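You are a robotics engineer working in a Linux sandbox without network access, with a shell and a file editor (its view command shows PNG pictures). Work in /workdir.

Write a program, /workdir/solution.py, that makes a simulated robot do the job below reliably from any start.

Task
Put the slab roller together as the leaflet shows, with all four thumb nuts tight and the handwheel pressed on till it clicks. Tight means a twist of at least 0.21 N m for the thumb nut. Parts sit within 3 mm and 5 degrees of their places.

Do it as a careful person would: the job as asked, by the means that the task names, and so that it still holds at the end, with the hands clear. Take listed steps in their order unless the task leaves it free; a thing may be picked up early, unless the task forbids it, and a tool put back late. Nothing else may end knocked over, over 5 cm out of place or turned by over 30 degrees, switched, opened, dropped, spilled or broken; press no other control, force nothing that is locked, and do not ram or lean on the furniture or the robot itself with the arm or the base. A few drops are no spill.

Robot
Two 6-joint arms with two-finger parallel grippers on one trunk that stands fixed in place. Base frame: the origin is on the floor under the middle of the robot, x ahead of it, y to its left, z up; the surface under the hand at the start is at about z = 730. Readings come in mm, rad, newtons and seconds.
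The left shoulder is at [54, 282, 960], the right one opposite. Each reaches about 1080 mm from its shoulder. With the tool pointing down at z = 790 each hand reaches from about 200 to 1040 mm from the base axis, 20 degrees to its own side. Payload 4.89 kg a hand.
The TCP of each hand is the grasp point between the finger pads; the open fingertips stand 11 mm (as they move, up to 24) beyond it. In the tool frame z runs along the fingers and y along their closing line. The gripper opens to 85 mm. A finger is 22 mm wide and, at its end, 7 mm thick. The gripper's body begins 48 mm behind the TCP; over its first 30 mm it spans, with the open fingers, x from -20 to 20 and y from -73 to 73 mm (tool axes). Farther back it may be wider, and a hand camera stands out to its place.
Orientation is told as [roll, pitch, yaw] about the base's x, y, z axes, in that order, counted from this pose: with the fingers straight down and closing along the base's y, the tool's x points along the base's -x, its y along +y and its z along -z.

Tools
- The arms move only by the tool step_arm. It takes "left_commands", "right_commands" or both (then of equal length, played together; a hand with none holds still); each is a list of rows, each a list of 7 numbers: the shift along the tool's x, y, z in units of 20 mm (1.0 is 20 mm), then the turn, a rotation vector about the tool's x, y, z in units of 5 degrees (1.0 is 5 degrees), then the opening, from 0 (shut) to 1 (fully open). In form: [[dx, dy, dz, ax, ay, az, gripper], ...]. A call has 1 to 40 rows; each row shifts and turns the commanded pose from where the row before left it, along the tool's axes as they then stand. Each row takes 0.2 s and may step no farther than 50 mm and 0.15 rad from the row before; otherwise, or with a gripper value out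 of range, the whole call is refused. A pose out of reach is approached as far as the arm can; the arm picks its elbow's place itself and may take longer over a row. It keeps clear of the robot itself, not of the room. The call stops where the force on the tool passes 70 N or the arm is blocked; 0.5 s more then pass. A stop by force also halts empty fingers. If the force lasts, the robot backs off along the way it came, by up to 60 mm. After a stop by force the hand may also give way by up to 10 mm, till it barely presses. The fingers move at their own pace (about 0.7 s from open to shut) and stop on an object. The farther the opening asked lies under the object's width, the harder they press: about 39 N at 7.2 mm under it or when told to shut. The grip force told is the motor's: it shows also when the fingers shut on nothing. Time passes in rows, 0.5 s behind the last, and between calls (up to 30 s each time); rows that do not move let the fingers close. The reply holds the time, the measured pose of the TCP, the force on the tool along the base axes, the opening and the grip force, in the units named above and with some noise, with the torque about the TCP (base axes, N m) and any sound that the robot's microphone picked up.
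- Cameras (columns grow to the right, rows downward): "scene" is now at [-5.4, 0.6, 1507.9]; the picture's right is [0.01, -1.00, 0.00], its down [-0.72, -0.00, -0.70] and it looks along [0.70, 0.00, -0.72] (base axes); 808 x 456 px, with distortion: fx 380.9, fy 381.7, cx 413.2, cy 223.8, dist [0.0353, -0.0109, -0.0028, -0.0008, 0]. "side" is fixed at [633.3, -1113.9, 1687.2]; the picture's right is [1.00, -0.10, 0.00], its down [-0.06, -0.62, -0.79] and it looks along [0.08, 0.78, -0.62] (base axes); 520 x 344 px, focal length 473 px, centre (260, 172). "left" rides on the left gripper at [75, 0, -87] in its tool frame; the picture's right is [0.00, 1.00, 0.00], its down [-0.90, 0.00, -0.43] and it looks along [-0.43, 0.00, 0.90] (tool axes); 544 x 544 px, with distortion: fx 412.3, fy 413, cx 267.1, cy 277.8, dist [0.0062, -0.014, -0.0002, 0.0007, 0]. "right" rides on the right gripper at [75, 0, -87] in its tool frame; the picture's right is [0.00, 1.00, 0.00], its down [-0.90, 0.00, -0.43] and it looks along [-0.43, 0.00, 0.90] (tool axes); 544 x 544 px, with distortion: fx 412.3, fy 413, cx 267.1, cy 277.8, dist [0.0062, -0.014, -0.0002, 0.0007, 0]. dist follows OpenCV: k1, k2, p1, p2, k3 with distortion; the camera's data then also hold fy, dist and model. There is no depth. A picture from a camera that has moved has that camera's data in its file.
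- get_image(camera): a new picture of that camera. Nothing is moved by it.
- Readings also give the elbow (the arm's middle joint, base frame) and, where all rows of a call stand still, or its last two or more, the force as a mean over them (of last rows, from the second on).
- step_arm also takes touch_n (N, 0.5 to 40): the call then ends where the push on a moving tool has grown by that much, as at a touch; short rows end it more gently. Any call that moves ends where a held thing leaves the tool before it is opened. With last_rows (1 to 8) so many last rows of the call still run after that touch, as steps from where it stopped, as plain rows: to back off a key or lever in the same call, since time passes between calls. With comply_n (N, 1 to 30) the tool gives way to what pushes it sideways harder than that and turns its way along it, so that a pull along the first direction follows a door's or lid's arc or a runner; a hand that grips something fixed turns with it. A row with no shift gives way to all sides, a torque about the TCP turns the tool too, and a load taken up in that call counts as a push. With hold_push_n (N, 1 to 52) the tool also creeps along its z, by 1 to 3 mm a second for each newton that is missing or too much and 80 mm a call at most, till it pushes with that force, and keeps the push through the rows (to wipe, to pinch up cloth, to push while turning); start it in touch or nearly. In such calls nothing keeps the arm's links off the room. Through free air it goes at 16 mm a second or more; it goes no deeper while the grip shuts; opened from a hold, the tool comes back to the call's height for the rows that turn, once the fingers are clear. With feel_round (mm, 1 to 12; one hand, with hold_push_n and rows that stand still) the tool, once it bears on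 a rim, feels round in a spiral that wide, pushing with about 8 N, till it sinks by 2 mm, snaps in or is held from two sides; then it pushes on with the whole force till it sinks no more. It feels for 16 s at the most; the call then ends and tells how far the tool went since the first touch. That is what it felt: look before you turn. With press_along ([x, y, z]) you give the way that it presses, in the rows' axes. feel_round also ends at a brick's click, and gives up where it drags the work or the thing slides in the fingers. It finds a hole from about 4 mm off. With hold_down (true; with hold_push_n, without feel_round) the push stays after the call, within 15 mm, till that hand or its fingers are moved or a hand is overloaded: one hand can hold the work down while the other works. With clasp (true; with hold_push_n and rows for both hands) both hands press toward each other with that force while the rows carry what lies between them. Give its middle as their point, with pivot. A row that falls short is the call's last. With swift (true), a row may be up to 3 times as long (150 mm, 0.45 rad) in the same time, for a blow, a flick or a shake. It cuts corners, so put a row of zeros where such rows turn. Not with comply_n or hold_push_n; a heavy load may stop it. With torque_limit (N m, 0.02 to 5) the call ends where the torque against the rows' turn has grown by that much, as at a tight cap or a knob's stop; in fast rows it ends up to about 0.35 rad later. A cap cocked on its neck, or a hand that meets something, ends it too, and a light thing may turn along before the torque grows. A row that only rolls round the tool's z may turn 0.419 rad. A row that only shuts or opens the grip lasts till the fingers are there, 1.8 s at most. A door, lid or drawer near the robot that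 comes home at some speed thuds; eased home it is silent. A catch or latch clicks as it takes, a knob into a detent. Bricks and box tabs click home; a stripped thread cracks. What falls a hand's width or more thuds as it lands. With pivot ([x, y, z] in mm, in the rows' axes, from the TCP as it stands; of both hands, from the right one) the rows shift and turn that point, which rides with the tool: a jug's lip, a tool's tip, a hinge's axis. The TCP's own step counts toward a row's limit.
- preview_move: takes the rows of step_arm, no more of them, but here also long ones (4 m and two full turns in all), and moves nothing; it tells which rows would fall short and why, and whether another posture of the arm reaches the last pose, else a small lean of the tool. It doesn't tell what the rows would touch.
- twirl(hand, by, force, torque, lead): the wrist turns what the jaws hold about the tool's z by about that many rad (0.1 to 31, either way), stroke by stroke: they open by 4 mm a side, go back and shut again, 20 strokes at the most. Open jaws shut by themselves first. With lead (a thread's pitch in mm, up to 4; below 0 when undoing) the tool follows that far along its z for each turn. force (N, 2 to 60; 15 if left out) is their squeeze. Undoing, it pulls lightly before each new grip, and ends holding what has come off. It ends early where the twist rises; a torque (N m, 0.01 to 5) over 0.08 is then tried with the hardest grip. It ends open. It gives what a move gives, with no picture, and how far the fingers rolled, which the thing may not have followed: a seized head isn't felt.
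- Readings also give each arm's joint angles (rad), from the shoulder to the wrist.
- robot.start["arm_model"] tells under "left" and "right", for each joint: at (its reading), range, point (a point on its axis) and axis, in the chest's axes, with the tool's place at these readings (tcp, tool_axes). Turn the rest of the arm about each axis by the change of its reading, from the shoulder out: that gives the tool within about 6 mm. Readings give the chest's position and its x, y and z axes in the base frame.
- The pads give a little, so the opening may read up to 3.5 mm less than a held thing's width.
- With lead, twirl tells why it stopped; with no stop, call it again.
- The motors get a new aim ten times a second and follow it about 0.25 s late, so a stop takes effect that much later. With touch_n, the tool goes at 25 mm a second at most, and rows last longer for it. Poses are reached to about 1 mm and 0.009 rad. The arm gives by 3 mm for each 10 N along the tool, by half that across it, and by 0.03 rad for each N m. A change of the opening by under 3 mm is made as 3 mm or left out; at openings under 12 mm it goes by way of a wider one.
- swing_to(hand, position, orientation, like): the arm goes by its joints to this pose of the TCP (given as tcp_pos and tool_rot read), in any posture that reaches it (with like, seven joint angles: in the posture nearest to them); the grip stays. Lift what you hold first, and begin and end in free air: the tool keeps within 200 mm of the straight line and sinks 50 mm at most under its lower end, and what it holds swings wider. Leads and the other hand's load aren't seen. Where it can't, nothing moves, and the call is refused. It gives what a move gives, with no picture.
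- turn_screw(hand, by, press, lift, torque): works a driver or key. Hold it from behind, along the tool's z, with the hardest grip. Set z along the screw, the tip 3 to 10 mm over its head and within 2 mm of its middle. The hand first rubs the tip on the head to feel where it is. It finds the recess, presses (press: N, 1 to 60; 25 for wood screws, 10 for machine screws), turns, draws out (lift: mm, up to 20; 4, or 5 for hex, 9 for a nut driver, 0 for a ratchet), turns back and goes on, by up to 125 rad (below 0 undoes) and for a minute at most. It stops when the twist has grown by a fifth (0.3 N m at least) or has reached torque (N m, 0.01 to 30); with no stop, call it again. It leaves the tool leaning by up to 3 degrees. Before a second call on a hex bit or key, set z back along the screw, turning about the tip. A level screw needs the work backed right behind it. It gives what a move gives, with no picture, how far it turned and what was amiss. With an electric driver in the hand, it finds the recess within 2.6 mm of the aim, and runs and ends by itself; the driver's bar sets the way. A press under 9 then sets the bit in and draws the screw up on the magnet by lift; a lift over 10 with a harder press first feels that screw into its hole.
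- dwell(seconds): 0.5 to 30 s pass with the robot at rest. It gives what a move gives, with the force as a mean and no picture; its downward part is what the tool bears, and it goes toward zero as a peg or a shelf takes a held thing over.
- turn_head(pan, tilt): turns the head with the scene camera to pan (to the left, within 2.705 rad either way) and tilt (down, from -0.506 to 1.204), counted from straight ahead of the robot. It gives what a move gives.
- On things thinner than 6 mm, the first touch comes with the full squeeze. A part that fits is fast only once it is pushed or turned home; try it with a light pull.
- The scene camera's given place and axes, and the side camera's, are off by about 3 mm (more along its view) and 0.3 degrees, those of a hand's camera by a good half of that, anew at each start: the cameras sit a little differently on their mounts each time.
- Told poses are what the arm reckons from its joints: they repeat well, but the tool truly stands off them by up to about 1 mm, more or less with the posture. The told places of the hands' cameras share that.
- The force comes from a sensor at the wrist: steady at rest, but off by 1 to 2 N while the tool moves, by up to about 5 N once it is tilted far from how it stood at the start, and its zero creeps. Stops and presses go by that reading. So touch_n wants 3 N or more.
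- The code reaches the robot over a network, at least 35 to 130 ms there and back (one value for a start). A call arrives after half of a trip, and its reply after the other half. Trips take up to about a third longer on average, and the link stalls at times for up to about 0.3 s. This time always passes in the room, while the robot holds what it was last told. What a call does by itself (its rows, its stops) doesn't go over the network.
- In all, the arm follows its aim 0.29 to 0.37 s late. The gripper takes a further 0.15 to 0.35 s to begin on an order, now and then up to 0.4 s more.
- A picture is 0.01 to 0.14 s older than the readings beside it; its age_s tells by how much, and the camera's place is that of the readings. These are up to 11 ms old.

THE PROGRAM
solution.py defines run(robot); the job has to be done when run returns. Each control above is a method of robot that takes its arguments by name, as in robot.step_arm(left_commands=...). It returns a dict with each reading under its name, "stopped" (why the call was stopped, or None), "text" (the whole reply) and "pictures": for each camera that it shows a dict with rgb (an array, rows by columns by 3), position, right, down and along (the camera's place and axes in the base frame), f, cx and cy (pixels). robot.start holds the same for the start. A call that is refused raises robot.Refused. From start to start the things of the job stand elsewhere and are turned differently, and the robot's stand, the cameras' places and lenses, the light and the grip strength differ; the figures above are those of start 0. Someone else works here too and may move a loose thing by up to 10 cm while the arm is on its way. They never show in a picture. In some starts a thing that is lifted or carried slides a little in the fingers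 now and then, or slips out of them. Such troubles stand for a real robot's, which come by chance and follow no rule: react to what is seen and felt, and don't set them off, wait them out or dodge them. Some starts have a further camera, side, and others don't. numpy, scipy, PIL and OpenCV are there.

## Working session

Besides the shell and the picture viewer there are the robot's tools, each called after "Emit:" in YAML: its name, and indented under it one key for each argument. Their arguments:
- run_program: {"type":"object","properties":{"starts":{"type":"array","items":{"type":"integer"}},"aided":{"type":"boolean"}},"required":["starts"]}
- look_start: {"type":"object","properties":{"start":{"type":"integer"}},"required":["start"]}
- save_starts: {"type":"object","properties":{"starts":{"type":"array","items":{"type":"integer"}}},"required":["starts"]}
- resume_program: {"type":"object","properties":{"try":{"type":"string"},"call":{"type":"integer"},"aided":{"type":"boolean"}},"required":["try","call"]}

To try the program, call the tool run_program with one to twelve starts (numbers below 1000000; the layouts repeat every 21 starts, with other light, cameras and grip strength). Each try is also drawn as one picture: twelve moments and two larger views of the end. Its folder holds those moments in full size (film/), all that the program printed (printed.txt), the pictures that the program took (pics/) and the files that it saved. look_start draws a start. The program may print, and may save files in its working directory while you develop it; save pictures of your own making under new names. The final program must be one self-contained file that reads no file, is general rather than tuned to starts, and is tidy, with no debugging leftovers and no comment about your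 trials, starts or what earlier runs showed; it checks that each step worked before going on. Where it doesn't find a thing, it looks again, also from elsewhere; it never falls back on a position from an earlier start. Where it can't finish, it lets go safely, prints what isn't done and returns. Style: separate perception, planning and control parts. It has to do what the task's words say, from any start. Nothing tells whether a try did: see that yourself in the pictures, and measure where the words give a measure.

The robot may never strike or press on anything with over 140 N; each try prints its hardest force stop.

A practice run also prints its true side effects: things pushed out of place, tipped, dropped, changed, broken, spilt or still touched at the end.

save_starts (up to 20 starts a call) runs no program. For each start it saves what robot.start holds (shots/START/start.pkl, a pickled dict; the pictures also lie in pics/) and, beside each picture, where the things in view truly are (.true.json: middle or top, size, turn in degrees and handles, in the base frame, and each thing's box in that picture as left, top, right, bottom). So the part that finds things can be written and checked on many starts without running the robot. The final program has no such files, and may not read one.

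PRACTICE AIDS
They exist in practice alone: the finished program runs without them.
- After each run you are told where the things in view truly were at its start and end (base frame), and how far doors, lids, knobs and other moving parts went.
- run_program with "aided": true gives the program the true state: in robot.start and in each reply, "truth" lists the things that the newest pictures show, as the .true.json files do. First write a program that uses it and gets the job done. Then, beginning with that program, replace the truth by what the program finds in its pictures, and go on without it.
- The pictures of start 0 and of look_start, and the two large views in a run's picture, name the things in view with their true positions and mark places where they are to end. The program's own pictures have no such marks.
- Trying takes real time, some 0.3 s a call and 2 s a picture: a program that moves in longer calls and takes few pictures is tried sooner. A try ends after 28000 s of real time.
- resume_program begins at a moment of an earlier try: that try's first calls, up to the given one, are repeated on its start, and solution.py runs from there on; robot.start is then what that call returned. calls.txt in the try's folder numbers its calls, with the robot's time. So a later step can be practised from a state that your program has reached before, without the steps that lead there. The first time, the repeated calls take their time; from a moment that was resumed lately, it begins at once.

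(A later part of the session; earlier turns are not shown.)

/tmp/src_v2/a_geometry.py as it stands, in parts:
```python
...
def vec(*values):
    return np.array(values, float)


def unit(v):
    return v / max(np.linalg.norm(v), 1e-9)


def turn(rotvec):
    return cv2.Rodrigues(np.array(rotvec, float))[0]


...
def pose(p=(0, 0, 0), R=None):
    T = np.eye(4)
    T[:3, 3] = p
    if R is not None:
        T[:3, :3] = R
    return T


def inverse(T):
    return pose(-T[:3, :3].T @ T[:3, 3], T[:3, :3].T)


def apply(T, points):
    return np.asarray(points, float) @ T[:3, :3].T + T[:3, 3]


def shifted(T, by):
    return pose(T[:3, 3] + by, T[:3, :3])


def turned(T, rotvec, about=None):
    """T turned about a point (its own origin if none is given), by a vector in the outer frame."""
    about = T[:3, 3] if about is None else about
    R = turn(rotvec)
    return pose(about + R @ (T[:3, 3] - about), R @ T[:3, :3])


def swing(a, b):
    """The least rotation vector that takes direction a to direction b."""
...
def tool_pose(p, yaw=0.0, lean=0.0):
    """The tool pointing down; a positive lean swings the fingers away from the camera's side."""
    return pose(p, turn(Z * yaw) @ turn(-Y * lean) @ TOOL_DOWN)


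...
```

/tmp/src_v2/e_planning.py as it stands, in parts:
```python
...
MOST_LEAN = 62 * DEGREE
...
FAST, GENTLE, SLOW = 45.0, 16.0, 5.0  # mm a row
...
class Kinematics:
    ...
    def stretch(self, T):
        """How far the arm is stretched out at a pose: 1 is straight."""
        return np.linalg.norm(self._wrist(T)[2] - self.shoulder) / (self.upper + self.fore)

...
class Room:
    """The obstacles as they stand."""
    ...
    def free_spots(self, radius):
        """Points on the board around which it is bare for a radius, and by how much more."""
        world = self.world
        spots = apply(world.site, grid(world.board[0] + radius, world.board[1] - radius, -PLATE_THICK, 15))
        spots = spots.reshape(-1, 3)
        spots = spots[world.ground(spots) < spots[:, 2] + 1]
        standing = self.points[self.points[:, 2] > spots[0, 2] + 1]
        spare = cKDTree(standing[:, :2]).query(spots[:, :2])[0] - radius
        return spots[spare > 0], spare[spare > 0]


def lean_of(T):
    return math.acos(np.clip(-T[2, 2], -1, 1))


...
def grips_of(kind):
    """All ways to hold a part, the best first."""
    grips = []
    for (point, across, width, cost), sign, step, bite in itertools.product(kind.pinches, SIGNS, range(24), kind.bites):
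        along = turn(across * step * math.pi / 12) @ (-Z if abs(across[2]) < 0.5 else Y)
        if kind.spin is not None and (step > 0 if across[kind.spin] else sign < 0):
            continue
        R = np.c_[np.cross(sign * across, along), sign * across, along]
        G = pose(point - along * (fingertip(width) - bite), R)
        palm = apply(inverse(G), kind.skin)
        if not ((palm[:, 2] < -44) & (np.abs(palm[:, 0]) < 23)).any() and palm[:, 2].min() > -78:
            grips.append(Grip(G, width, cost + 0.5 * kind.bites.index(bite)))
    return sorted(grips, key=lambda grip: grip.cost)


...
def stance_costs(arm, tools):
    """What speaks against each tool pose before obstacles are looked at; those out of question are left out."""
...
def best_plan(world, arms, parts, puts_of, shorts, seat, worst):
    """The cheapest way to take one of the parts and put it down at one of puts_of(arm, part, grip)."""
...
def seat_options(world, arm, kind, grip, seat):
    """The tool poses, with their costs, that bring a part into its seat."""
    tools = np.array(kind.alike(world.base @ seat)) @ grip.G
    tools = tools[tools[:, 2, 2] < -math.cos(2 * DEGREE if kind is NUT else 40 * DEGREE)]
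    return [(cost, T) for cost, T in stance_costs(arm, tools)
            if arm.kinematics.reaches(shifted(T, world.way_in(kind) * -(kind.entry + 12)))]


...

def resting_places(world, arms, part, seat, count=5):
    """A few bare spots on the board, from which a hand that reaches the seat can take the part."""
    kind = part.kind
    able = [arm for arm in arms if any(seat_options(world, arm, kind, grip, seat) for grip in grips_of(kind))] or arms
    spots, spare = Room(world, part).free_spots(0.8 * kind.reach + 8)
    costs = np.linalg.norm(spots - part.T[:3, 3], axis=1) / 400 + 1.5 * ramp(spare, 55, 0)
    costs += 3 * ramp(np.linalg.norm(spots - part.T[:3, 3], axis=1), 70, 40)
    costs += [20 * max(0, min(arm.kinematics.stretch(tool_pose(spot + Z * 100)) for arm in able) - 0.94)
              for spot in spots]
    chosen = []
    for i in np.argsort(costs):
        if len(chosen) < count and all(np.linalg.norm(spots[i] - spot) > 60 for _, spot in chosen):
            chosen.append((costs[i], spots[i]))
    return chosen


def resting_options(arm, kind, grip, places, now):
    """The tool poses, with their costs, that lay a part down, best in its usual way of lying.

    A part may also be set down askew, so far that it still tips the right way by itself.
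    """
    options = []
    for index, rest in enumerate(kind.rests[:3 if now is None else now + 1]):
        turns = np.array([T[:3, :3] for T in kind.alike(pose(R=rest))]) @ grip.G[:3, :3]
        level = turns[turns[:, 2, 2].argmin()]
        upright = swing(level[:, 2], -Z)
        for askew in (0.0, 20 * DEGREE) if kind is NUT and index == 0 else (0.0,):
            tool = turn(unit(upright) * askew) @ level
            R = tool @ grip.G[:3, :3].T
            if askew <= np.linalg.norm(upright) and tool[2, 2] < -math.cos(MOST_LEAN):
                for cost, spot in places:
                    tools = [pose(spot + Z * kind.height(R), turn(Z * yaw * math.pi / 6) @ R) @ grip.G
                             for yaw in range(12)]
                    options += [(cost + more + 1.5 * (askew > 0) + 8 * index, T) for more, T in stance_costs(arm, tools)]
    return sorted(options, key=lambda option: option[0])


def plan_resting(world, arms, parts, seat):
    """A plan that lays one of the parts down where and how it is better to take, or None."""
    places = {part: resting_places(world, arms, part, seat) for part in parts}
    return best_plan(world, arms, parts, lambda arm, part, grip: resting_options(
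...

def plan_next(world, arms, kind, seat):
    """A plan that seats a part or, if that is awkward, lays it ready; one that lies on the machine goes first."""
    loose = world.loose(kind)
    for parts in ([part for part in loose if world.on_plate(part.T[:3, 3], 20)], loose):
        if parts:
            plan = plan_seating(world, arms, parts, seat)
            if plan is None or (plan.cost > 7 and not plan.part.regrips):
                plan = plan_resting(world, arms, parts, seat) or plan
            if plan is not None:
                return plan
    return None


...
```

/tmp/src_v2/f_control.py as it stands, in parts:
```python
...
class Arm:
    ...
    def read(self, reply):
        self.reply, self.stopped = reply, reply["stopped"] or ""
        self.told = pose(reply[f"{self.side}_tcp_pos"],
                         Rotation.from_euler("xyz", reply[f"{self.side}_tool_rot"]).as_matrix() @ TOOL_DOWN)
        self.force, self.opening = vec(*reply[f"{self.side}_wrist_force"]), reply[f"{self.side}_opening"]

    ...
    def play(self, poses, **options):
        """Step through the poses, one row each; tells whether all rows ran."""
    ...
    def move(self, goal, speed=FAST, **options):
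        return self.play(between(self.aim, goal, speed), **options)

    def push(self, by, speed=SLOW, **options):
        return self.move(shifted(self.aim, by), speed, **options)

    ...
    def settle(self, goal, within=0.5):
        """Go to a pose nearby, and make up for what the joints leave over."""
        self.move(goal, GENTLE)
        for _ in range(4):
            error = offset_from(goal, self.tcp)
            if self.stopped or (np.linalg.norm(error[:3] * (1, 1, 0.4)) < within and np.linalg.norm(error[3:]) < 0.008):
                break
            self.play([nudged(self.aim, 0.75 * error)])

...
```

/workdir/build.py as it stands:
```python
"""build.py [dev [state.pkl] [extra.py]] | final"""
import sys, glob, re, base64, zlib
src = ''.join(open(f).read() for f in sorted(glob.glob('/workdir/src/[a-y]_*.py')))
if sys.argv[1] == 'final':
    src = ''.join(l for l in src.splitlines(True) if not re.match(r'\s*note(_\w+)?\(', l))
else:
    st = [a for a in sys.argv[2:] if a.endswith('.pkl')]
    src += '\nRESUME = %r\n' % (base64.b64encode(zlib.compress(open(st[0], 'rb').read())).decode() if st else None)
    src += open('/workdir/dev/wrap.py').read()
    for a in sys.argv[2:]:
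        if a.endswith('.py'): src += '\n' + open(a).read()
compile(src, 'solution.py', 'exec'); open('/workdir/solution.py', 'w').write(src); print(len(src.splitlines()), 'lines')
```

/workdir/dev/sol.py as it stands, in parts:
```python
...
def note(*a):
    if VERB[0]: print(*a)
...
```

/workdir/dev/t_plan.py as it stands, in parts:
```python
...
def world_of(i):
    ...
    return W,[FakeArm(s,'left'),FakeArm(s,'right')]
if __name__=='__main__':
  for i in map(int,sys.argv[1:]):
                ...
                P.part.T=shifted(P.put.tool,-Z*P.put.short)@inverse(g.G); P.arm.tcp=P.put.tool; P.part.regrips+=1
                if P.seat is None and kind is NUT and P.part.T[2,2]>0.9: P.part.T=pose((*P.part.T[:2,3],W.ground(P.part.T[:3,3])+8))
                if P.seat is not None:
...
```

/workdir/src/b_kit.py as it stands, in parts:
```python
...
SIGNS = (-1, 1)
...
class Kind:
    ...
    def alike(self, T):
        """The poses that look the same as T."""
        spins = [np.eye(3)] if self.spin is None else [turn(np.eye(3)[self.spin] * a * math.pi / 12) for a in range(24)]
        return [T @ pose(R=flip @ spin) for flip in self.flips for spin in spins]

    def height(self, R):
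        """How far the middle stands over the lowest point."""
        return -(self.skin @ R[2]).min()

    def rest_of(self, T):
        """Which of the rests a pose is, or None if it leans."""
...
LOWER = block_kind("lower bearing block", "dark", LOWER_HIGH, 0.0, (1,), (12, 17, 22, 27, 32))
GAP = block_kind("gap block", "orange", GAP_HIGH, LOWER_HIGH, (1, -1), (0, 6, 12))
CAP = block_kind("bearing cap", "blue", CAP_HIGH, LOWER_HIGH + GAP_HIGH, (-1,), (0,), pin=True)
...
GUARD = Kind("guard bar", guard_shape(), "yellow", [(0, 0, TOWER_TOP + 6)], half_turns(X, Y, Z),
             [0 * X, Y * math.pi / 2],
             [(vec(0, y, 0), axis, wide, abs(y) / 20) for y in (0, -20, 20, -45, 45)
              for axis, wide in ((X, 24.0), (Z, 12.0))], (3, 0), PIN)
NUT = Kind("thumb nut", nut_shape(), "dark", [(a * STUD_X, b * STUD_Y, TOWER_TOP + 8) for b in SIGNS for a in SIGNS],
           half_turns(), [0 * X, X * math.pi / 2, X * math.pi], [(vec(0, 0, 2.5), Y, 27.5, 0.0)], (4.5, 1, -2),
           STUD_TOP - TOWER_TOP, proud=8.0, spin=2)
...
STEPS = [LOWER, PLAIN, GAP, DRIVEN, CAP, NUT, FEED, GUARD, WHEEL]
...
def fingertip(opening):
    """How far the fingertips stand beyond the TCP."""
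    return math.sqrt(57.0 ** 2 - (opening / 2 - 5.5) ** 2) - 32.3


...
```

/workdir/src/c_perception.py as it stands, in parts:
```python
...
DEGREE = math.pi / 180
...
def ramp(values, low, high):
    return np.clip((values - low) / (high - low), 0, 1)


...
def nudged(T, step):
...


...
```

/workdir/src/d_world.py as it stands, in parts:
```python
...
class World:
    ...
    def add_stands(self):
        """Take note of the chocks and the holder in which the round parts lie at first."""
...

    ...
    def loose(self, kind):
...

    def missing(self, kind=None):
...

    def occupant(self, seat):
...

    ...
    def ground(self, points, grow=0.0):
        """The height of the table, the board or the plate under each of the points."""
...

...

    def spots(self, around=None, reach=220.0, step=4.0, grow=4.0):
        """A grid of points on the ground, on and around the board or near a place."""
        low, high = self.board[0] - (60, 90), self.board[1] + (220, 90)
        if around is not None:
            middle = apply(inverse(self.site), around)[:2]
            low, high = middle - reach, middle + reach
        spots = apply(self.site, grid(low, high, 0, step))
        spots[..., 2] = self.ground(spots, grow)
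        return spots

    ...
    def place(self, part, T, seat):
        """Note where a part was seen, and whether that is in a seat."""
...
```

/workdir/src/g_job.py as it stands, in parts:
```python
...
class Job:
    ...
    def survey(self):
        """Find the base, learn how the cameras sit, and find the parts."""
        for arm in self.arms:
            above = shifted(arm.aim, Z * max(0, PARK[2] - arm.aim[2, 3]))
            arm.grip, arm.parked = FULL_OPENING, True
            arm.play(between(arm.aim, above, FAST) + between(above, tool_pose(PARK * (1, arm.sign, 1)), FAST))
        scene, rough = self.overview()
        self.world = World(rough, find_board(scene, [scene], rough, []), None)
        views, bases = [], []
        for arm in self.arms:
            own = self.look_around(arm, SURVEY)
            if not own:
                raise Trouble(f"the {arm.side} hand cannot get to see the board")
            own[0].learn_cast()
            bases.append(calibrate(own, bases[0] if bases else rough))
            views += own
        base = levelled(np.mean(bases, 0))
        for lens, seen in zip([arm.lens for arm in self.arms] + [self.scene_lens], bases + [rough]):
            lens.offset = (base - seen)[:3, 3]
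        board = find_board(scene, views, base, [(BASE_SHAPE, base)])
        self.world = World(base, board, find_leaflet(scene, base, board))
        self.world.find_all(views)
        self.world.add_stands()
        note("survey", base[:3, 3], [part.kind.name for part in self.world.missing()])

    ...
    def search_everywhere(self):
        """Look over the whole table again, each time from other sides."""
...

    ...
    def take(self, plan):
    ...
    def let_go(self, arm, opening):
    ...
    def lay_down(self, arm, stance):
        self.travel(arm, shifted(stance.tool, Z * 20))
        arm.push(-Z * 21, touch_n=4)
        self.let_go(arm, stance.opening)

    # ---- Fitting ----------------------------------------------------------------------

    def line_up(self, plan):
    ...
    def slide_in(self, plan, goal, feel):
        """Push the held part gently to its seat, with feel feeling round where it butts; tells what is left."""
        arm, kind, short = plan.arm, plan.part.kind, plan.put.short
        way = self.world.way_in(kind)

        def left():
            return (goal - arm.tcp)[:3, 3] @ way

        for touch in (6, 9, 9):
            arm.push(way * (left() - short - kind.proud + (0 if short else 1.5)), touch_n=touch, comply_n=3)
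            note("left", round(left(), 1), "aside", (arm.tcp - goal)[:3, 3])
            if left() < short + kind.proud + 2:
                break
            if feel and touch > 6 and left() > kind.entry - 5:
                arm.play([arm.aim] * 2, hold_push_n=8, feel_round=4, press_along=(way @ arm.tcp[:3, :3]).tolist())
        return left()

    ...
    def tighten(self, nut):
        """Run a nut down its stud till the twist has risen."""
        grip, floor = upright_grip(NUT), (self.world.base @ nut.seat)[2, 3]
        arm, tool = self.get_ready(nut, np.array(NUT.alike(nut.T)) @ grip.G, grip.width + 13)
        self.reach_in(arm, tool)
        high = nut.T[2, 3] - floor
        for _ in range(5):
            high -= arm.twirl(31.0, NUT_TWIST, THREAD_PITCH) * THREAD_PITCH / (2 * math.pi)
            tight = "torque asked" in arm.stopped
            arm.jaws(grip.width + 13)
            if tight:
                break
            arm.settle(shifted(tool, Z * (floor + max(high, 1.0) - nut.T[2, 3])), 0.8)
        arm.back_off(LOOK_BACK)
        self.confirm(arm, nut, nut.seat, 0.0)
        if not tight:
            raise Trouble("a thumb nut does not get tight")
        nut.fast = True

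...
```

```bash
cd /workdir; python - <<'E'
def sub(p,a,b,n=1):
    s=open(p).read(); assert s.count(a)>=1,(p,a); open(p,'w').write(s.replace(a,b))
P='src/e_planning.py'
sub(P,'''    grips = []
    for (point, across, width, cost), sign, step, bite in itertools.product(kind.pinches, SIGNS, range(24), kind.bites):
''','''    grips, asides = [], (0, -5, 5) if kind is NUT else (0,)
    for (point, across, width, cost), sign, step, bite, aside in itertools.product(kind.pinches, SIGNS, range(24),
                                                                                   kind.bites, asides):
''')
sub(P,"G = pose(point - along * (fingertip(width) - bite), R)","G = pose(point + R @ vec(aside, 0, bite - fingertip(width)), R)")
sub(P,"cost + 0.5 * kind.bites.index(bite)))","cost + 0.5 * kind.bites.index(bite) + abs(aside) / 6))")
s=open(P).read()
a=s.index("def resting_places("); b=s.index("def plan_next(")
s=s[:a]+'''def resting_places(world, arms, part, seat, count=5):
    """A few bare spots on the board, from which a hand that reaches the seat can take the part.

    Each comes with its cost and the direction of that hand's shoulder.
    """
    kind, chosen = part.kind, []
    able = [arm for arm in arms if any(seat_options(world, arm, kind, grip, seat) for grip in grips_of(kind))] or arms
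    spots, spare = Room(world, part).free_spots(0.8 * kind.reach + 8)
    stretches = np.array([[arm.kinematics.stretch(tool_pose(spot + Z * 100)) for arm in able] for spot in spots])
    away = np.linalg.norm(spots - part.T[:3, 3], axis=1)
    costs = away / 400 + 3 * ramp(away, 70, 40) + 1.5 * ramp(spare, 55, 0) + 20 * np.maximum(0, stretches.min(1) - 0.94)
    for i in np.argsort(costs):
        if len(chosen) < count and all(np.linalg.norm(spots[i] - spot) > 60 for _, spot, _ in chosen):
            shoulder = able[stretches[i].argmin()].kinematics.shoulder
            chosen.append((costs[i], spots[i], unit((shoulder - spots[i]) * (1, 1, 0))))
    return chosen


def resting_options(arm, part, grip, places):
    """The tool poses, with their costs, that lay a part down, best in its usual way of lying.

    Into that it may be set down askew, so far that it still tips the right way by itself.  In
    another, the side that is to come up next should face the arm, which leans best that way.
    """
    kind, now, options = part.kind, part.kind.rest_of(part.T), []
    for index, rest in enumerate(kind.rests[:3 if now is None else now + 1]):
        turns = np.array([T[:3, :3] for T in kind.alike(pose(R=rest))]) @ grip.G[:3, :3]
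        level = turns[turns[:, 2, 2].argmin()]
        upright = swing(level[:, 2], -Z)
        next_up = [flip @ kind.rests[index - 1][2] for flip in kind.flips]
        for askew in vec(0) if index else vec(0, 20, 50 if kind is GUARD else 0) * DEGREE:
            tool = turn(unit(upright) * askew) @ level
            if askew > np.linalg.norm(upright) or tool[2, 2] > -math.cos(MOST_LEAN):
                continue
            cost = 1.5 * (askew > 0) + 8 * index + 2 * min(part.regrips, 3) * (index == now)
            for (place_cost, spot, to_arm), yaw in itertools.product(places, range(12)):
                R = turn(Z * yaw * math.pi / 6) @ tool @ grip.G[:3, :3].T
                averted = 1 - max(to_arm @ R @ up for up in next_up) if index else 0.0
                options += [(cost + place_cost + 3 * averted + more, T)
                            for more, T in stance_costs(arm, [pose(spot + Z * kind.height(R), R) @ grip.G])]
    return sorted(options, key=lambda option: option[0])


def plan_resting(world, arms, parts, seat):
    """A plan that lays one of the parts down where and how it is better to take, or None."""
    places = {part: resting_places(world, arms, part, seat) for part in parts}
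    return best_plan(world, arms, parts, lambda arm, part, grip: resting_options(arm, part, grip, places[part]),
                     (0, 2.5, 5), None, 32.0)


'''+s[b:]
s=s.replace("for askew in vec(0) if index else vec(0, 20, 50 if kind is GUARD else 0) * DEGREE:","for askew in vec(0, 20, 50)[:1 if index else 3 if kind is GUARD else 2] * DEGREE:")
open(P,'w').write(s)

sub('src/d_world.py','''    def spots(self,''','''    def settled(self, kind, T):
        """How a part comes to lie that is let go at T, on or just over the ground."""
        if kind.rest_of(T) is None:
            up = max((A[:3, :3] @ kind.rests[0][2] for A in kind.alike(T)), key=lambda up: up[2])
            T = turned(T, swing(up, Z), min(apply(T, kind.skin), key=lambda point: point[2])) if up[2] > 0.55 else T
        return shifted(T, Z * (self.ground(T[:3, 3]) + kind.height(T[:3, :3]) - T[2, 3]))

    def spots(self,''')
J='src/g_job.py'
sub(J,'''        arm.push(-Z * 21, touch_n=4)
        self.let_go(arm, stance.opening)
''','''        arm.push(-Z * 21, touch_n=4)
        part = arm.part
        self.let_go(arm, stance.opening)
        part.T = self.world.settled(part.kind, part.T)
''')
sub(J,'''        for touch in (6, 9, 9):
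            arm.push(way * (left() - short - kind.proud + (0 if short else 1.5)), touch_n=touch, comply_n=3)
            note("left", round(left(), 1), "aside", (arm.tcp - goal)[:3, 3])
            if left() < short + kind.proud + 2:
                break
            if feel and touch > 6 and left() > kind.entry - 5:
''','''        for touch in (6, 9, 9, 9, 9):
            before = left()
            arm.push(way * (before - short - kind.proud + (0 if short else 1.5)), touch_n=touch, comply_n=3)
            note("left", round(left(), 1), "aside", (arm.tcp - goal)[:3, 3])
            stuck = left() > before - 3
            if left() < short + kind.proud + 2 or (stuck and not feel and left() > kind.entry - 5):
                break
            if stuck:
''')
sub(J,'''        """Push the held part gently to its seat, with feel feeling round where it butts; tells what is left."""''',
'''        """Push the held part gently to its seat and tell how far it is left short.

        Where the part butts, the hand feels round; without feel, only once the part has entered.
        """''')
sub(J,"            arm.settle(shifted(tool, Z * (floor + max(high, 1.0) - nut.T[2, 3])), 0.8)\n",
"""            upright = turned(arm.aim, swing(arm.aim[:3, 2], -Z))[:3, :3]
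            arm.settle(pose(tool[:3, 3] + Z * (floor + max(high, 1.0) - nut.T[2, 3]), upright), 0.8)
""")
sub(J,'''        self.world.add_stands()
''','''        if self.world.missing():
            self.search_everywhere()
        self.world.add_stands()
''')
sub('src/f_control.py',"self.play([nudged(self.aim, 0.75 * error)])","self.move(nudged(self.aim, 0.75 * error), GENTLE)")
E
cd dev; cat > t_regrip.py <<'E'
from t_plan import *
def simulate(W,arms,kind,seat,tag):
    out=[]; t0=time.time()
    for n in range(6):
        P=plan_next(W,arms,kind,seat)
        if P is None: out.append('NONE'); break
        out.append(f'{P.arm.side[0]}{"S" if P.seat is not None else "R"} c{P.cost:.0f} l{lean_of(P.take.tool)/DEGREE:.0f}/{lean_of(P.put.tool)/DEGREE:.0f}')
        if P.seat is not None: break
        P.part.T=W.settled(kind,shifted(P.put.tool,-Z*P.put.short)@inverse(P.grip.G)); P.arm.tcp=P.put.tool; P.part.regrips+=1; out[-1]+=f' >{kind.rest_of(P.part.T)}'
    print(tag,' | '.join(out),'%.0fs'%(time.time()-t0),flush=True)
if __name__=='__main__':
  rng=np.random.default_rng(int(sys.argv[1]))
  for kind,rests in ((LOWER,(1,2,3)),(GAP,(1,2)),(CAP,(1,2)),(NUT,(1,2)),(GUARD,(1,))):
    for r in rests:
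        i=int(rng.integers(20)); W,arms=world_of(i)
        for k in STEPS[:STEPS.index(kind)]:
            for seat in k.seats: W.place(W.loose(k)[0],W.base@seat,seat); W.occupant(seat).fast=True
        for seat in kind.seats[1:]: W.place(W.loose(kind)[0],W.base@seat,seat); W.occupant(seat).fast=True
        part=W.loose(kind)[0]; spots,spare=Room(W,part).free_spots(kind.reach); p=spots[rng.integers(len(spots))]
        R=turn(Z*rng.uniform(0,6.28))@kind.rests[r]; part.T=pose(p+Z*kind.height(R),R)
        simulate(W,arms,kind,kind.seats[0],f'{i} {kind.name[:5]} rest {r} at {(p-W.base[:3,3])[:2].round()}')
E
(timeout 560 python t_regrip.py 1 > /tmp/r1.txt 2>&1 &  timeout 560 python t_regrip.py 2 > /tmp/r2.txt 2>&1; wait); cat /tmp/r1.txt /tmp/r2.txt
```

```text
9 lower rest 1 at [ 54. 197.] lR c6 l30/40 >0 | lS c3 l0/0 18s
0 lower rest 2 at [  9. 182.] lR c20 l0/0 >2 | lR c20 l45/45 >1 | lR c6 l30/40 >0 | lS c3 l0/0 25s
Traceback (most recent call last):
  File "/workdir/dev/t_regrip.py", line 19, in <module>
    part=W.loose(kind)[0]; spots,spare=Room(W,part).free_spots(kind.reach); p=spots[rng.integers(len(spots))]
                                                                                    ~~~~~~~~~~~~^^^^^^^^^^^^
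  File "numpy/random/_generator.pyx", line 677, in numpy.random._generator.Generator.integers
  File "numpy/random/_bounded_integers.pyx", line 1334, in numpy.random._bounded_integers._rand_int64
ValueError: high <= 0
16 lower rest 1 at [  99. -178.] rR c8 l30/40 >0 | rS c3 l0/0 10s
5 lower rest 2 at [  84. -223.] rR c19 l30/60 >1 | rR c6 l45/25 >0 | rS c3 l0/0 13s
16 lower rest 3 at [  99. -178.] rR c20 l45/45 >1 | rR c9 l15/55 >0 | rS c3 l0/0 11s
16 gap b rest 1 at [-47. 200.] lR c6 l30/40 >0 | lS c1 l0/0 18s
17 gap b rest 2 at [-137.  185.] lR c17 l30/60 >1 | lS c8 l60/30 25s
4 beari rest 1 at [ 10. 228.] lR c6 l30/40 >0 | lS c3 l0/0 13s
5 beari rest 2 at [-110.  228.] lR c17 l30/60 >1 | lS c7 l60/30 16s
13 thumb rest 1 at [ 46. 264.] lR c6 l30/40 >0 | lS c1 l0/0 10s
4 thumb rest 2 at [  46. -336.] rR c17 l30/60 >1 | rR c6 l30/40 >0 | rS c1 l0/0 15s
17 guard rest 1 at [  44. -248.] rR c7 l15/40 >0 | lS c1 l0/0 4s
```

```bash
cd /workdir; python - <<'E'
def sub(p,a,b,n=1):
    s=open(p).read(); assert s.count(a)>=1,(p,a); open(p,'w').write(s.replace(a,b))
P='src/e_planning.py'
sub(P,'''"""Points on the board around which it is bare for a radius, and by how much more."""''','''"""Points on the board, and by how much more than a radius it is bare around each."""''')
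sub(P,'''        spare = cKDTree(standing[:, :2]).query(spots[:, :2])[0] - radius
        return spots[spare > 0], spare[spare > 0]
''','''        return spots, cKDTree(standing[:, :2]).query(spots[:, :2])[0] - radius
''')
sub(P,'''    costs = away / 400 + 3 * ramp(away, 70, 40) + 1.5 * ramp(spare, 55, 0) + 20 * np.maximum(0, stretches.min(1) - 0.94)
''','''    costs = away / 400 + 3 * ramp(away, 70, 40) + 1.5 * ramp(spare, 55, 0) + 8 * (spare < 0) + np.maximum(0, -spare)
    costs += 20 * np.maximum(0, stretches.min(1) - 0.94)
''')
sub('dev/t_regrip.py','p=spots[rng.integers(len(spots))]','spots=spots[spare>min(0,spare.max()-1)]; p=spots[rng.integers(len(spots))]')
sub('dev/t_plan.py',"if P.seat is None and kind is NUT and P.part.T[2,2]>0.9: P.part.T=pose((*P.part.T[:2,3],W.ground(P.part.T[:3,3])+8))","if P.seat is None: P.part.T=W.settled(kind,P.part.T)")
E
cd dev; (timeout 560 python t_plan.py 0 10 11 > /tmp/r1.txt 2>&1 &  timeout 560 python t_plan.py 14 15 12 > /tmp/r2.txt 2>&1; wait); grep -v "lower\|feed" /tmp/r1.txt /tmp/r2.txt -h
```

```text
start 0 [758. -37.]
  thumb nut REST r c2.3 g0.5 take 0.3 l15 o14 put 0.6 l15 s0 from [ 240. -350.] to [ 126. -271.] [1, 4, 1] 3s
  thumb nut REST l c7.9 g0.8 take 0.4 l18 o14 put 5.8 l55 s2.5 from [165.  56.] to [126. 194.] [1, 35, 1] 5s
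  total 80 s
start 10 [658. -87.]
  thumb nut REST l c4.8 g1.0 take 0.4 l6 o14 put 2.5 l25 s0 from [165.  92.] to [111. 194.] [1, 4, 1] 5s
  total 54 s
start 11 [758.  13.]
  thumb nut REST r c2.4 g0.5 take 0.3 l15 o14 put 0.7 l15 s0 from [ 240. -350.] to [ 126. -226.] [1, 4, 1] 4s
  thumb nut REST r c3.5 g0.5 take 1.3 l15 o14 put 0.7 l15 s0 from [170. -19.] to [ 126. -196.] [2, 5, 2] 4s
  thumb nut REST r c11.4 g0.8 take 0.0 l0 o14 put 9.7 l0 s0 from [ 166. -318.] to [-99. 194.] [4, 19, 4] 2s
  thumb nut REST l c6.1 g0.5 take 1.2 l30 o14 put 3.7 l40 s2.5 from [-99. 194.] to [-174.  194.] [0, 17, 0] 7s
  total 59 s
start 14 [608.  13.]
  thumb nut REST r c3.0 g0.5 take 1.3 l34 o14 put 0.5 l15 s0 from [ 166. -288.] to [  96. -271.] [1, 7, 1] 8s
  thumb nut REST r c6.2 g0.5 take 1.3 l30 o14 put 3.7 l40 s2.5 from [ 171. -201.] to [ 126. -256.] [1, 10, 1] 5s
  total 63 s
start 15 [658. -87.]
  thumb nut REST r c7.1 g0.0 take 0.6 l15 o14 put 5.7 l55 s5 from [ 171. -279.] to [ 111. -241.] [1, 17, 1] 3s
  total 37 s
start 12 [808.  13.]
  thumb nut REST r c2.8 g0.5 take 0.7 l15 o14 put 0.6 l15 s0 from [ 185. -183.] to [  81. -196.] [2, 13, 2] 4s
  thumb nut REST r c4.4 g1.0 take 1.0 l30 o14 put 1.4 l30 s0 from [ 240. -350.] to [  96. -271.] [2, 4, 2] 4s
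  thumb nut REST l c5.1 g1.3 take 1.3 l30 o14 put 1.4 l30 s0 from [197.  68.] to [ 81. 194.] [2, 6, 2] 3s
  total 53 s
```

```bash
cd /workdir; python build.py dev
```

```text
2188 lines
```

Emit:
run_program:
  starts: [21,31,32,33,35,36]

```text
start 21: the program ran to its end; ended at 1569 s after 479 calls; force stops 0; side effects: none; picture: runs/013_start21/film.png
truly, at the start (base frame, mm): lower bearing block middle [667.0, 105.0, 758.0], turned 89.0 degrees; lower bearing block middle [783.0, 123.0, 758.0], turned -90.0 degrees; gap block middle [648.0, 176.0, 767.0], turned -90.0 degrees; gap block middle [572.0, 54.0, 767.0], turned 157.0 degrees; bearing cap middle [885.0, 353.0, 767.0], turned 9.0 degrees; bearing cap middle [783.0, 229.0, 767.0], turned -90.0 degrees; plain roller middle [609.0, -297.0, 764.0], turned 180.0 degrees; driven roller middle [684.0, -317.0, 764.0], turned 180.0 degrees; feed roller middle [614.0, 337.0, 755.0], turned 180.0 degrees; feed roller middle [676.0, 337.0, 755.0], turned 180.0 degrees; feed roller middle [738.0, 337.0, 755.0], turned 180.0 degrees; feed roller middle [800.0, 337.0, 755.0], turned 180.0 degrees; guard bar middle [750.0, -305.0, 748.0], turned -90.0 degrees; thumb nut middle [808.0, -215.0, 750.0], turned 90.0 degrees; thumb nut middle [799.0, -299.0, 750.0], turned 57.0 degrees; thumb nut middle [923.0, 19.0, 742.0], turned 70.0 degrees
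truly, at the end (base frame, mm): lower bearing block middle [757.0, -129.0, 772.0], turned 90.0 degrees; lower bearing block middle [758.0, 56.0, 772.0], turned 90.0 degrees; gap block middle [758.0, 56.0, 813.0], turned -90.0 degrees; gap block middle [758.0, -129.0, 813.0], turned 90.0 degrees; bearing cap middle [758.0, 55.0, 864.0], turned -90.0 degrees; bearing cap middle [758.0, -129.0, 864.0], turned -90.0 degrees; plain roller middle [758.0, -36.0, 787.0], turned 180.0 degrees; driven roller middle [758.0, -57.0, 838.0], turned -180.0 degrees; feed roller middle [703.0, -37.0, 796.0], turned 0.0 degrees; feed roller middle [815.0, -37.0, 796.0], turned 0.0 degrees; feed roller middle [659.0, -38.0, 796.0], turned -180.0 degrees; feed roller middle [858.0, -37.0, 796.0], turned -180.0 degrees; guard bar middle [758.0, -37.0, 885.0], turned -90.0 degrees; thumb nut middle [794.0, -129.0, 887.0], turned 86.0 degrees; thumb nut middle [722.0, -129.0, 887.0], turned -12.0 degrees; thumb nut middle [722.0, 55.0, 887.0], turned 71.0 degrees
Done: the slab roller is together.

start 31: the program ran to its end; ended at 1486 s after 363 calls; force stops 0; side effects: none; picture: runs/013_start31/film.png
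truly, at the start (base frame, mm): lower bearing block middle [474.0, 36.0, 758.0], turned -34.0 degrees; lower bearing block middle [683.0, 73.0, 758.0], turned -90.0 degrees; gap block middle [469.0, -86.0, 767.0], turned -27.0 degrees; gap block middle [613.0, 141.0, 767.0], turned -88.0 degrees; bearing cap middle [548.0, 179.0, 767.0], turned -90.0 degrees; bearing cap middle [760.0, 256.0, 767.0], turned -159.0 degrees; plain roller middle [509.0, -347.0, 764.0], turned -180.0 degrees; driven roller middle [584.0, -367.0, 764.0], turned -180.0 degrees; feed roller middle [514.0, 287.0, 755.0], turned -180.0 degrees; feed roller middle [576.0, 287.0, 755.0], turned -180.0 degrees; feed roller middle [638.0, 287.0, 755.0], turned -180.0 degrees; feed roller middle [700.0, 287.0, 755.0], turned -180.0 degrees; guard bar middle [650.0, -355.0, 748.0], turned -90.0 degrees; thumb nut middle [823.0, 6.0, 742.0], turned 74.0 degrees; thumb nut middle [717.0, -381.0, 750.0], turned 75.0 degrees; thumb nut middle [810.0, -234.0, 750.0], turned -32.0 degrees
truly, at the end (base frame, mm): lower bearing block middle [658.0, -179.0, 772.0], turned -90.0 degrees; lower bearing block middle [658.0, 5.0, 772.0], turned 90.0 degrees; gap block middle [658.0, -179.0, 813.0], turned 90.0 degrees; gap block middle [658.0, 5.0, 813.0], turned -90.0 degrees; bearing cap middle [658.0, -179.0, 864.0], turned 90.0 degrees; bearing cap middle [658.0, 5.0, 864.0], turned 90.0 degrees; plain roller middle [658.0, -87.0, 787.0], turned -180.0 degrees; driven roller middle [659.0, -108.0, 838.0], turned 180.0 degrees; feed roller middle [514.0, 287.0, 755.0], turned -180.0 degrees; feed roller middle [576.0, 287.0, 755.0], turned -180.0 degrees; feed roller middle [638.0, 287.0, 755.0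], turned -180.0 degrees; feed roller middle [700.0, 287.0, 755.0], turned -180.0 degrees; guard bar middle [650.0, -355.0, 748.0], turned -90.0 degrees; thumb nut middle [823.0, 6.0, 742.0], turned 74.0 degrees; thumb nut middle [622.0, -179.0, 887.0], turned -7.0 degrees; thumb nut middle [694.0, -179.0, 887.0], turned -79.0 degrees
Trying again: the lower bearing block has left the fingers
Trying again: the lower bearing block cannot be taken that way
Trying again: the bearing cap has left the fingers
Trying again: no hand can take the thumb nut
Trying again: no hand can take the thumb nut
Trying again: no hand can take the thumb nut
Trying again: no hand can take the thumb nut
Trying again: no hand can take the thumb nut
Trying again: no hand can take the thumb nut
Trying again: no hand can take the thumb nut
Trying again: no hand can take the thumb nut
Trying again: no hand can take the thumb nut
Trying again: no hand can take the thumb nut
Trying again: no hand can take the thumb nut
Trying again: no hand can take the thumb nut
Trying again: no hand can take the thumb nut
Trying again: no hand can take the thumb nut
Stopped: the thumb nut could not be fitted. Not done: thumb nut, feed roller, feed roller, feed roller, feed roller, guard bar, handwheel

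start 32: the program ran to its end; ended at 1826 s after 564 calls; force stops 0; side effects: none; picture: runs/013_start32/film.png
truly, at the start (base frame, mm): lower bearing block middle [582.0, 152.0, 758.0], turned 9.0 degrees; lower bearing block middle [783.0, 173.0, 758.0], turned -90.0 degrees; gap block middle [648.0, 226.0, 767.0], turned -90.0 degrees; gap block middle [783.0, 226.0, 767.0], turned -90.0 degrees; bearing cap middle [648.0, 279.0, 767.0], turned -90.0 degrees; bearing cap middle [890.0, 359.0, 767.0], turned 173.0 degrees; plain roller middle [609.0, -247.0, 764.0], turned 180.0 degrees; driven roller middle [684.0, -267.0, 764.0], turned 180.0 degrees; feed roller middle [614.0, 387.0, 755.0], turned 180.0 degrees; feed roller middle [676.0, 387.0, 755.0], turned 180.0 degrees; feed roller middle [738.0, 387.0, 755.0], turned 180.0 degrees; feed roller middle [800.0, 387.0, 755.0], turned 180.0 degrees; guard bar middle [750.0, -255.0, 748.0], turned -90.0 degrees; thumb nut middle [928.0, -6.0, 738.0], turned -50.0 degrees; thumb nut middle [924.0, -305.0, 744.0], turned 53.0 degrees; thumb nut middle [805.0, -171.0, 750.0], turned 146.0 degrees
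truly, at the end (base frame, mm): lower bearing block middle [758.0, -79.0, 772.0], turned 90.0 degrees; lower bearing block middle [759.0, 106.0, 772.0], turned -90.0 degrees; gap block middle [758.0, -78.0, 813.0], turned -90.0 degrees; gap block middle [759.0, 105.0, 813.0], turned -90.0 degrees; bearing cap middle [758.0, -79.0, 864.0], turned -90.0 degrees; bearing cap middle [758.0, 105.0, 864.0], turned 90.0 degrees; plain roller middle [759.0, 14.0, 787.0], turned 180.0 degrees; driven roller middle [758.0, -6.0, 838.0], turned 180.0 degrees; feed roller middle [703.0, 13.0, 796.0], turned 0.0 degrees; feed roller middle [814.0, 13.0, 796.0], turned 0.0 degrees; feed roller middle [658.0, 13.0, 796.0], turned 180.0 degrees; feed roller middle [859.0, 13.0, 796.0], turned 180.0 degrees; guard bar middle [758.0, 13.0, 885.0], turned -90.0 degrees; thumb nut middle [722.0, 105.0, 887.0], turned -90.0 degrees; thumb nut middle [794.0, 105.0, 887.0], turned 77.0 degrees; thumb nut middle [794.0, -79.0, 887.0], turned 104.0 degrees
Trying again: a move was stopped (stopped in row 5 (right hand): the force on the tool changed by as much as was asked; the commanded pose now lies on the row's line, as far along as the tool got)
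Trying again: the lower bearing block has left the fingers
Trying again: a move was stopped (stopped in row 4 (right hand): the force on the tool changed by as much as was asked; the commanded pose now lies on the row's line, as far along as the tool got)
Trying again: the lower bearing block has left the fingers
Trying again: the lower bearing block cannot be taken that way
Trying again: the plain roller is not where it was
Trying again: the thumb nut cannot be taken that way
Done: the slab roller is together.

start 33: the program ran to its end; ended at 1290 s after 401 calls; force stops 0; side effects: none; picture: runs/013_start33/film.png
truly, at the start (base frame, mm): lower bearing block middle [711.0, 261.0, 758.0], turned 93.0 degrees; lower bearing block middle [825.0, 193.0, 758.0], turned -148.0 degrees; gap block middle [614.0, 241.0, 767.0], turned 6.0 degrees; gap block middle [923.0, 415.0, 767.0], turned -136.0 degrees; bearing cap middle [696.0, 212.0, 767.0], turned 90.0 degrees; bearing cap middle [833.0, 279.0, 767.0], turned -90.0 degrees; plain roller middle [659.0, -247.0, 764.0], turned 180.0 degrees; driven roller middle [734.0, -267.0, 764.0], turned 180.0 degrees; feed roller middle [664.0, 387.0, 755.0], turned 180.0 degrees; feed roller middle [726.0, 387.0, 755.0], turned 180.0 degrees; feed roller middle [788.0, 387.0, 755.0], turned 180.0 degrees; feed roller middle [850.0, 387.0, 755.0], turned 180.0 degrees; guard bar middle [800.0, -255.0, 748.0], turned -90.0 degrees; thumb nut middle [1005.0, 81.0, 738.0], turned -125.0 degrees; thumb nut middle [923.0, -293.0, 750.0], turned 127.0 degrees; thumb nut middle [993.0, -170.0, 738.0], turned 55.0 degrees
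truly, at the end (base frame, mm): lower bearing block middle [808.0, -79.0, 772.0], turned 90.0 degrees; lower bearing block middle [808.0, 105.0, 772.0], turned -90.0 degrees; gap block middle [808.0, -80.0, 813.0], turned -90.0 degrees; gap block middle [808.0, 105.0, 813.0], turned -90.0 degrees; bearing cap middle [808.0, -79.0, 864.0], turned -90.0 degrees; bearing cap middle [808.0, 105.0, 864.0], turned -90.0 degrees; plain roller middle [808.0, 13.0, 787.0], turned 0.0 degrees; driven roller middle [808.0, -7.0, 838.0], turned -180.0 degrees; feed roller middle [664.0, 387.0, 755.0], turned -180.0 degrees; feed roller middle [726.0, 387.0, 755.0], turned -180.0 degrees; feed roller middle [788.0, 387.0, 755.0], turned -180.0 degrees; feed roller middle [850.0, 387.0, 755.0], turned -180.0 degrees; guard bar middle [800.0, -255.0, 748.0], turned -90.0 degrees; thumb nut middle [1007.0, 40.0, 738.0], turned -107.0 degrees; thumb nut middle [772.0, -79.0, 887.0], turned -9.0 degrees; thumb nut middle [844.0, -79.0, 887.0], turned 14.0 degrees
Trying again: the fingers missed the thumb nut
Trying again: the thumb nut cannot be taken that way
Trying again: the fingers missed the thumb nut
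Trying again: the thumb nut cannot be taken that way
Trying again: the fingers missed the thumb nut
Trying again: the fingers missed the thumb nut
Trying again: the fingers missed the thumb nut
Trying again: no hand can take the thumb nut
Trying again: no hand can take the thumb nut
Trying again: no hand can take the thumb nut
Trying again: no hand can take the thumb nut
Trying again: the fingers missed the thumb nut
Trying again: no hand can take the thumb nut
Trying again: no hand can take the thumb nut
Stopped: the thumb nut could not be fitted. Not done: thumb nut, feed roller, feed roller, feed roller, feed roller, guard bar, handwheel

start 35: the program ran to its end; ended at 1474 s after 456 calls; force stops 0; side effects: none; picture: runs/013_start35/film.png
truly, at the start (base frame, mm): lower bearing block middle [416.0, 169.0, 758.0], turned -8.0 degrees; lower bearing block middle [633.0, 173.0, 758.0], turned -90.0 degrees; gap block middle [498.0, 226.0, 767.0], turned -90.0 degrees; gap block middle [633.0, 226.0, 767.0], turned -90.0 degrees; bearing cap middle [444.0, 25.0, 767.0], turned 179.0 degrees; bearing cap middle [707.0, 394.0, 767.0], turned 11.0 degrees; plain roller middle [459.0, -247.0, 764.0], turned 180.0 degrees; driven roller middle [534.0, -267.0, 764.0], turned 180.0 degrees; feed roller middle [464.0, 387.0, 755.0], turned 180.0 degrees; feed roller middle [526.0, 387.0, 755.0], turned 180.0 degrees; feed roller middle [588.0, 387.0, 755.0], turned 180.0 degrees; feed roller middle [650.0, 387.0, 755.0], turned 180.0 degrees; guard bar middle [600.0, -255.0, 748.0], turned -90.0 degrees; thumb nut middle [799.0, 5.0, 738.0], turned -27.0 degrees; thumb nut middle [774.0, -275.0, 742.0], turned -26.0 degrees; thumb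 nut middle [778.0, -189.0, 743.0], turned -90.0 degrees
truly, at the end (base frame, mm): lower bearing block middle [608.0, -79.0, 772.0], turned 90.0 degrees; lower bearing block middle [608.0, 105.0, 772.0], turned 90.0 degrees; gap block middle [608.0, -79.0, 813.0], turned -90.0 degrees; gap block middle [609.0, 106.0, 813.0], turned -90.0 degrees; bearing cap middle [609.0, -79.0, 864.0], turned 90.0 degrees; bearing cap middle [609.0, 105.0, 864.0], turned 90.0 degrees; plain roller middle [608.0, 13.0, 787.0], turned 180.0 degrees; driven roller middle [609.0, -6.0, 838.0], turned 180.0 degrees; feed roller middle [553.0, 12.0, 796.0], turned 0.0 degrees; feed roller middle [664.0, 14.0, 796.0], turned 180.0 degrees; feed roller middle [508.0, 13.0, 796.0], turned 180.0 degrees; feed roller middle [708.0, 13.0, 796.0], turned 180.0 degrees; guard bar middle [609.0, 14.0, 885.0], turned -90.0 degrees; thumb nut middle [572.0, -79.0, 887.0], turned -44.0 degrees; thumb nut middle [572.0, 105.0, 887.0], turned -51.0 degrees; thumb nut middle [644.0, 105.0, 887.0], turned -99.0 degrees
Done: the slab roller is together.

start 36: the program ran to its end; ended at 1907 s after 750 calls; force stops 0; side effects: none; picture: runs/013_start36/film.png
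truly, at the start (base frame, mm): lower bearing block middle [548.0, 73.0, 758.0], turned -90.0 degrees; lower bearing block middle [479.0, -87.0, 758.0], turned 158.0 degrees; gap block middle [548.0, 126.0, 767.0], turned -90.0 degrees; gap block middle [683.0, 126.0, 767.0], turned -90.0 degrees; bearing cap middle [612.0, 168.0, 767.0], turned -99.0 degrees; bearing cap middle [775.0, 315.0, 767.0], turned 41.0 degrees; plain roller middle [509.0, -347.0, 764.0], turned -180.0 degrees; driven roller middle [584.0, -367.0, 764.0], turned -180.0 degrees; feed roller middle [514.0, 287.0, 755.0], turned -180.0 degrees; feed roller middle [576.0, 287.0, 755.0], turned -180.0 degrees; feed roller middle [638.0, 287.0, 755.0], turned -180.0 degrees; feed roller middle [700.0, 287.0, 755.0], turned -180.0 degrees; guard bar middle [650.0, -355.0, 748.0], turned -90.0 degrees; thumb nut middle [802.0, -260.0, 750.0], turned 132.0 degrees; thumb nut middle [829.0, -366.0, 743.0], turned -61.0 degrees; thumb nut middle [839.0, -124.0, 738.0], turned -85.0 degrees
truly, at the end (base frame, mm): lower bearing block middle [658.0, 6.0, 772.0], turned -90.0 degrees; lower bearing block middle [658.0, -178.0, 772.0], turned -90.0 degrees; gap block middle [658.0, -179.0, 813.0], turned -90.0 degrees; gap block middle [658.0, 5.0, 813.0], turned -90.0 degrees; bearing cap middle [658.0, -179.0, 864.0], turned -90.0 degrees; bearing cap middle [658.0, 5.0, 864.0], turned 90.0 degrees; plain roller middle [658.0, -87.0, 787.0], turned 180.0 degrees; driven roller middle [658.0, -68.0, 838.0], turned 0.0 degrees; feed roller middle [602.0, -86.0, 796.0], turned 0.0 degrees; feed roller middle [714.0, -89.0, 796.0], turned 180.0 degrees; feed roller middle [559.0, -88.0, 796.0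], turned 180.0 degrees; feed roller middle [758.0, -87.0, 796.0], turned 180.0 degrees; guard bar middle [659.0, -87.0, 885.0], turned -90.0 degrees; thumb nut middle [694.0, -179.0, 887.0], turned 82.0 degrees; thumb nut middle [694.0, 5.0, 887.0], turned -54.0 degrees; thumb nut middle [622.0, 5.0, 887.0], turned -139.0 degrees
Trying again: the handwheel is not in its seat
Trying again: the handwheel is not in its seat
Trying again: the handwheel is not in its seat
Trying again: the handwheel is not in its seat
Trying again: the handwheel is not in its seat
Trying again: the handwheel is not in its seat
Trying again: the handwheel does not click
Trying again: the handwheel does not click
Trying again: the handwheel does not click
Trying again: the handwheel does not click
Trying again: the handwheel does not click
Trying again: the handwheel does not click
Trying again: the handwheel does not click
Stopped: the handwheel could not be fitted. Not done: handwheel
```

```bash
cd /workdir; for s in 21 31 32 33 35 36; do tail -1 runs/013_start$s/log.txt; grep -c HEARDKEY runs/013_start$s/log.txt; done
```

```text
calls 479 real 2223 cpu 120
0
calls 363 real 2125 cpu 435
0
calls 564 real 2519 cpu 232
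0
calls 401 real 1777 cpu 199
0
calls 456 real 2128 cpu 113
0
calls 750 real 2543 cpu 87
0
```

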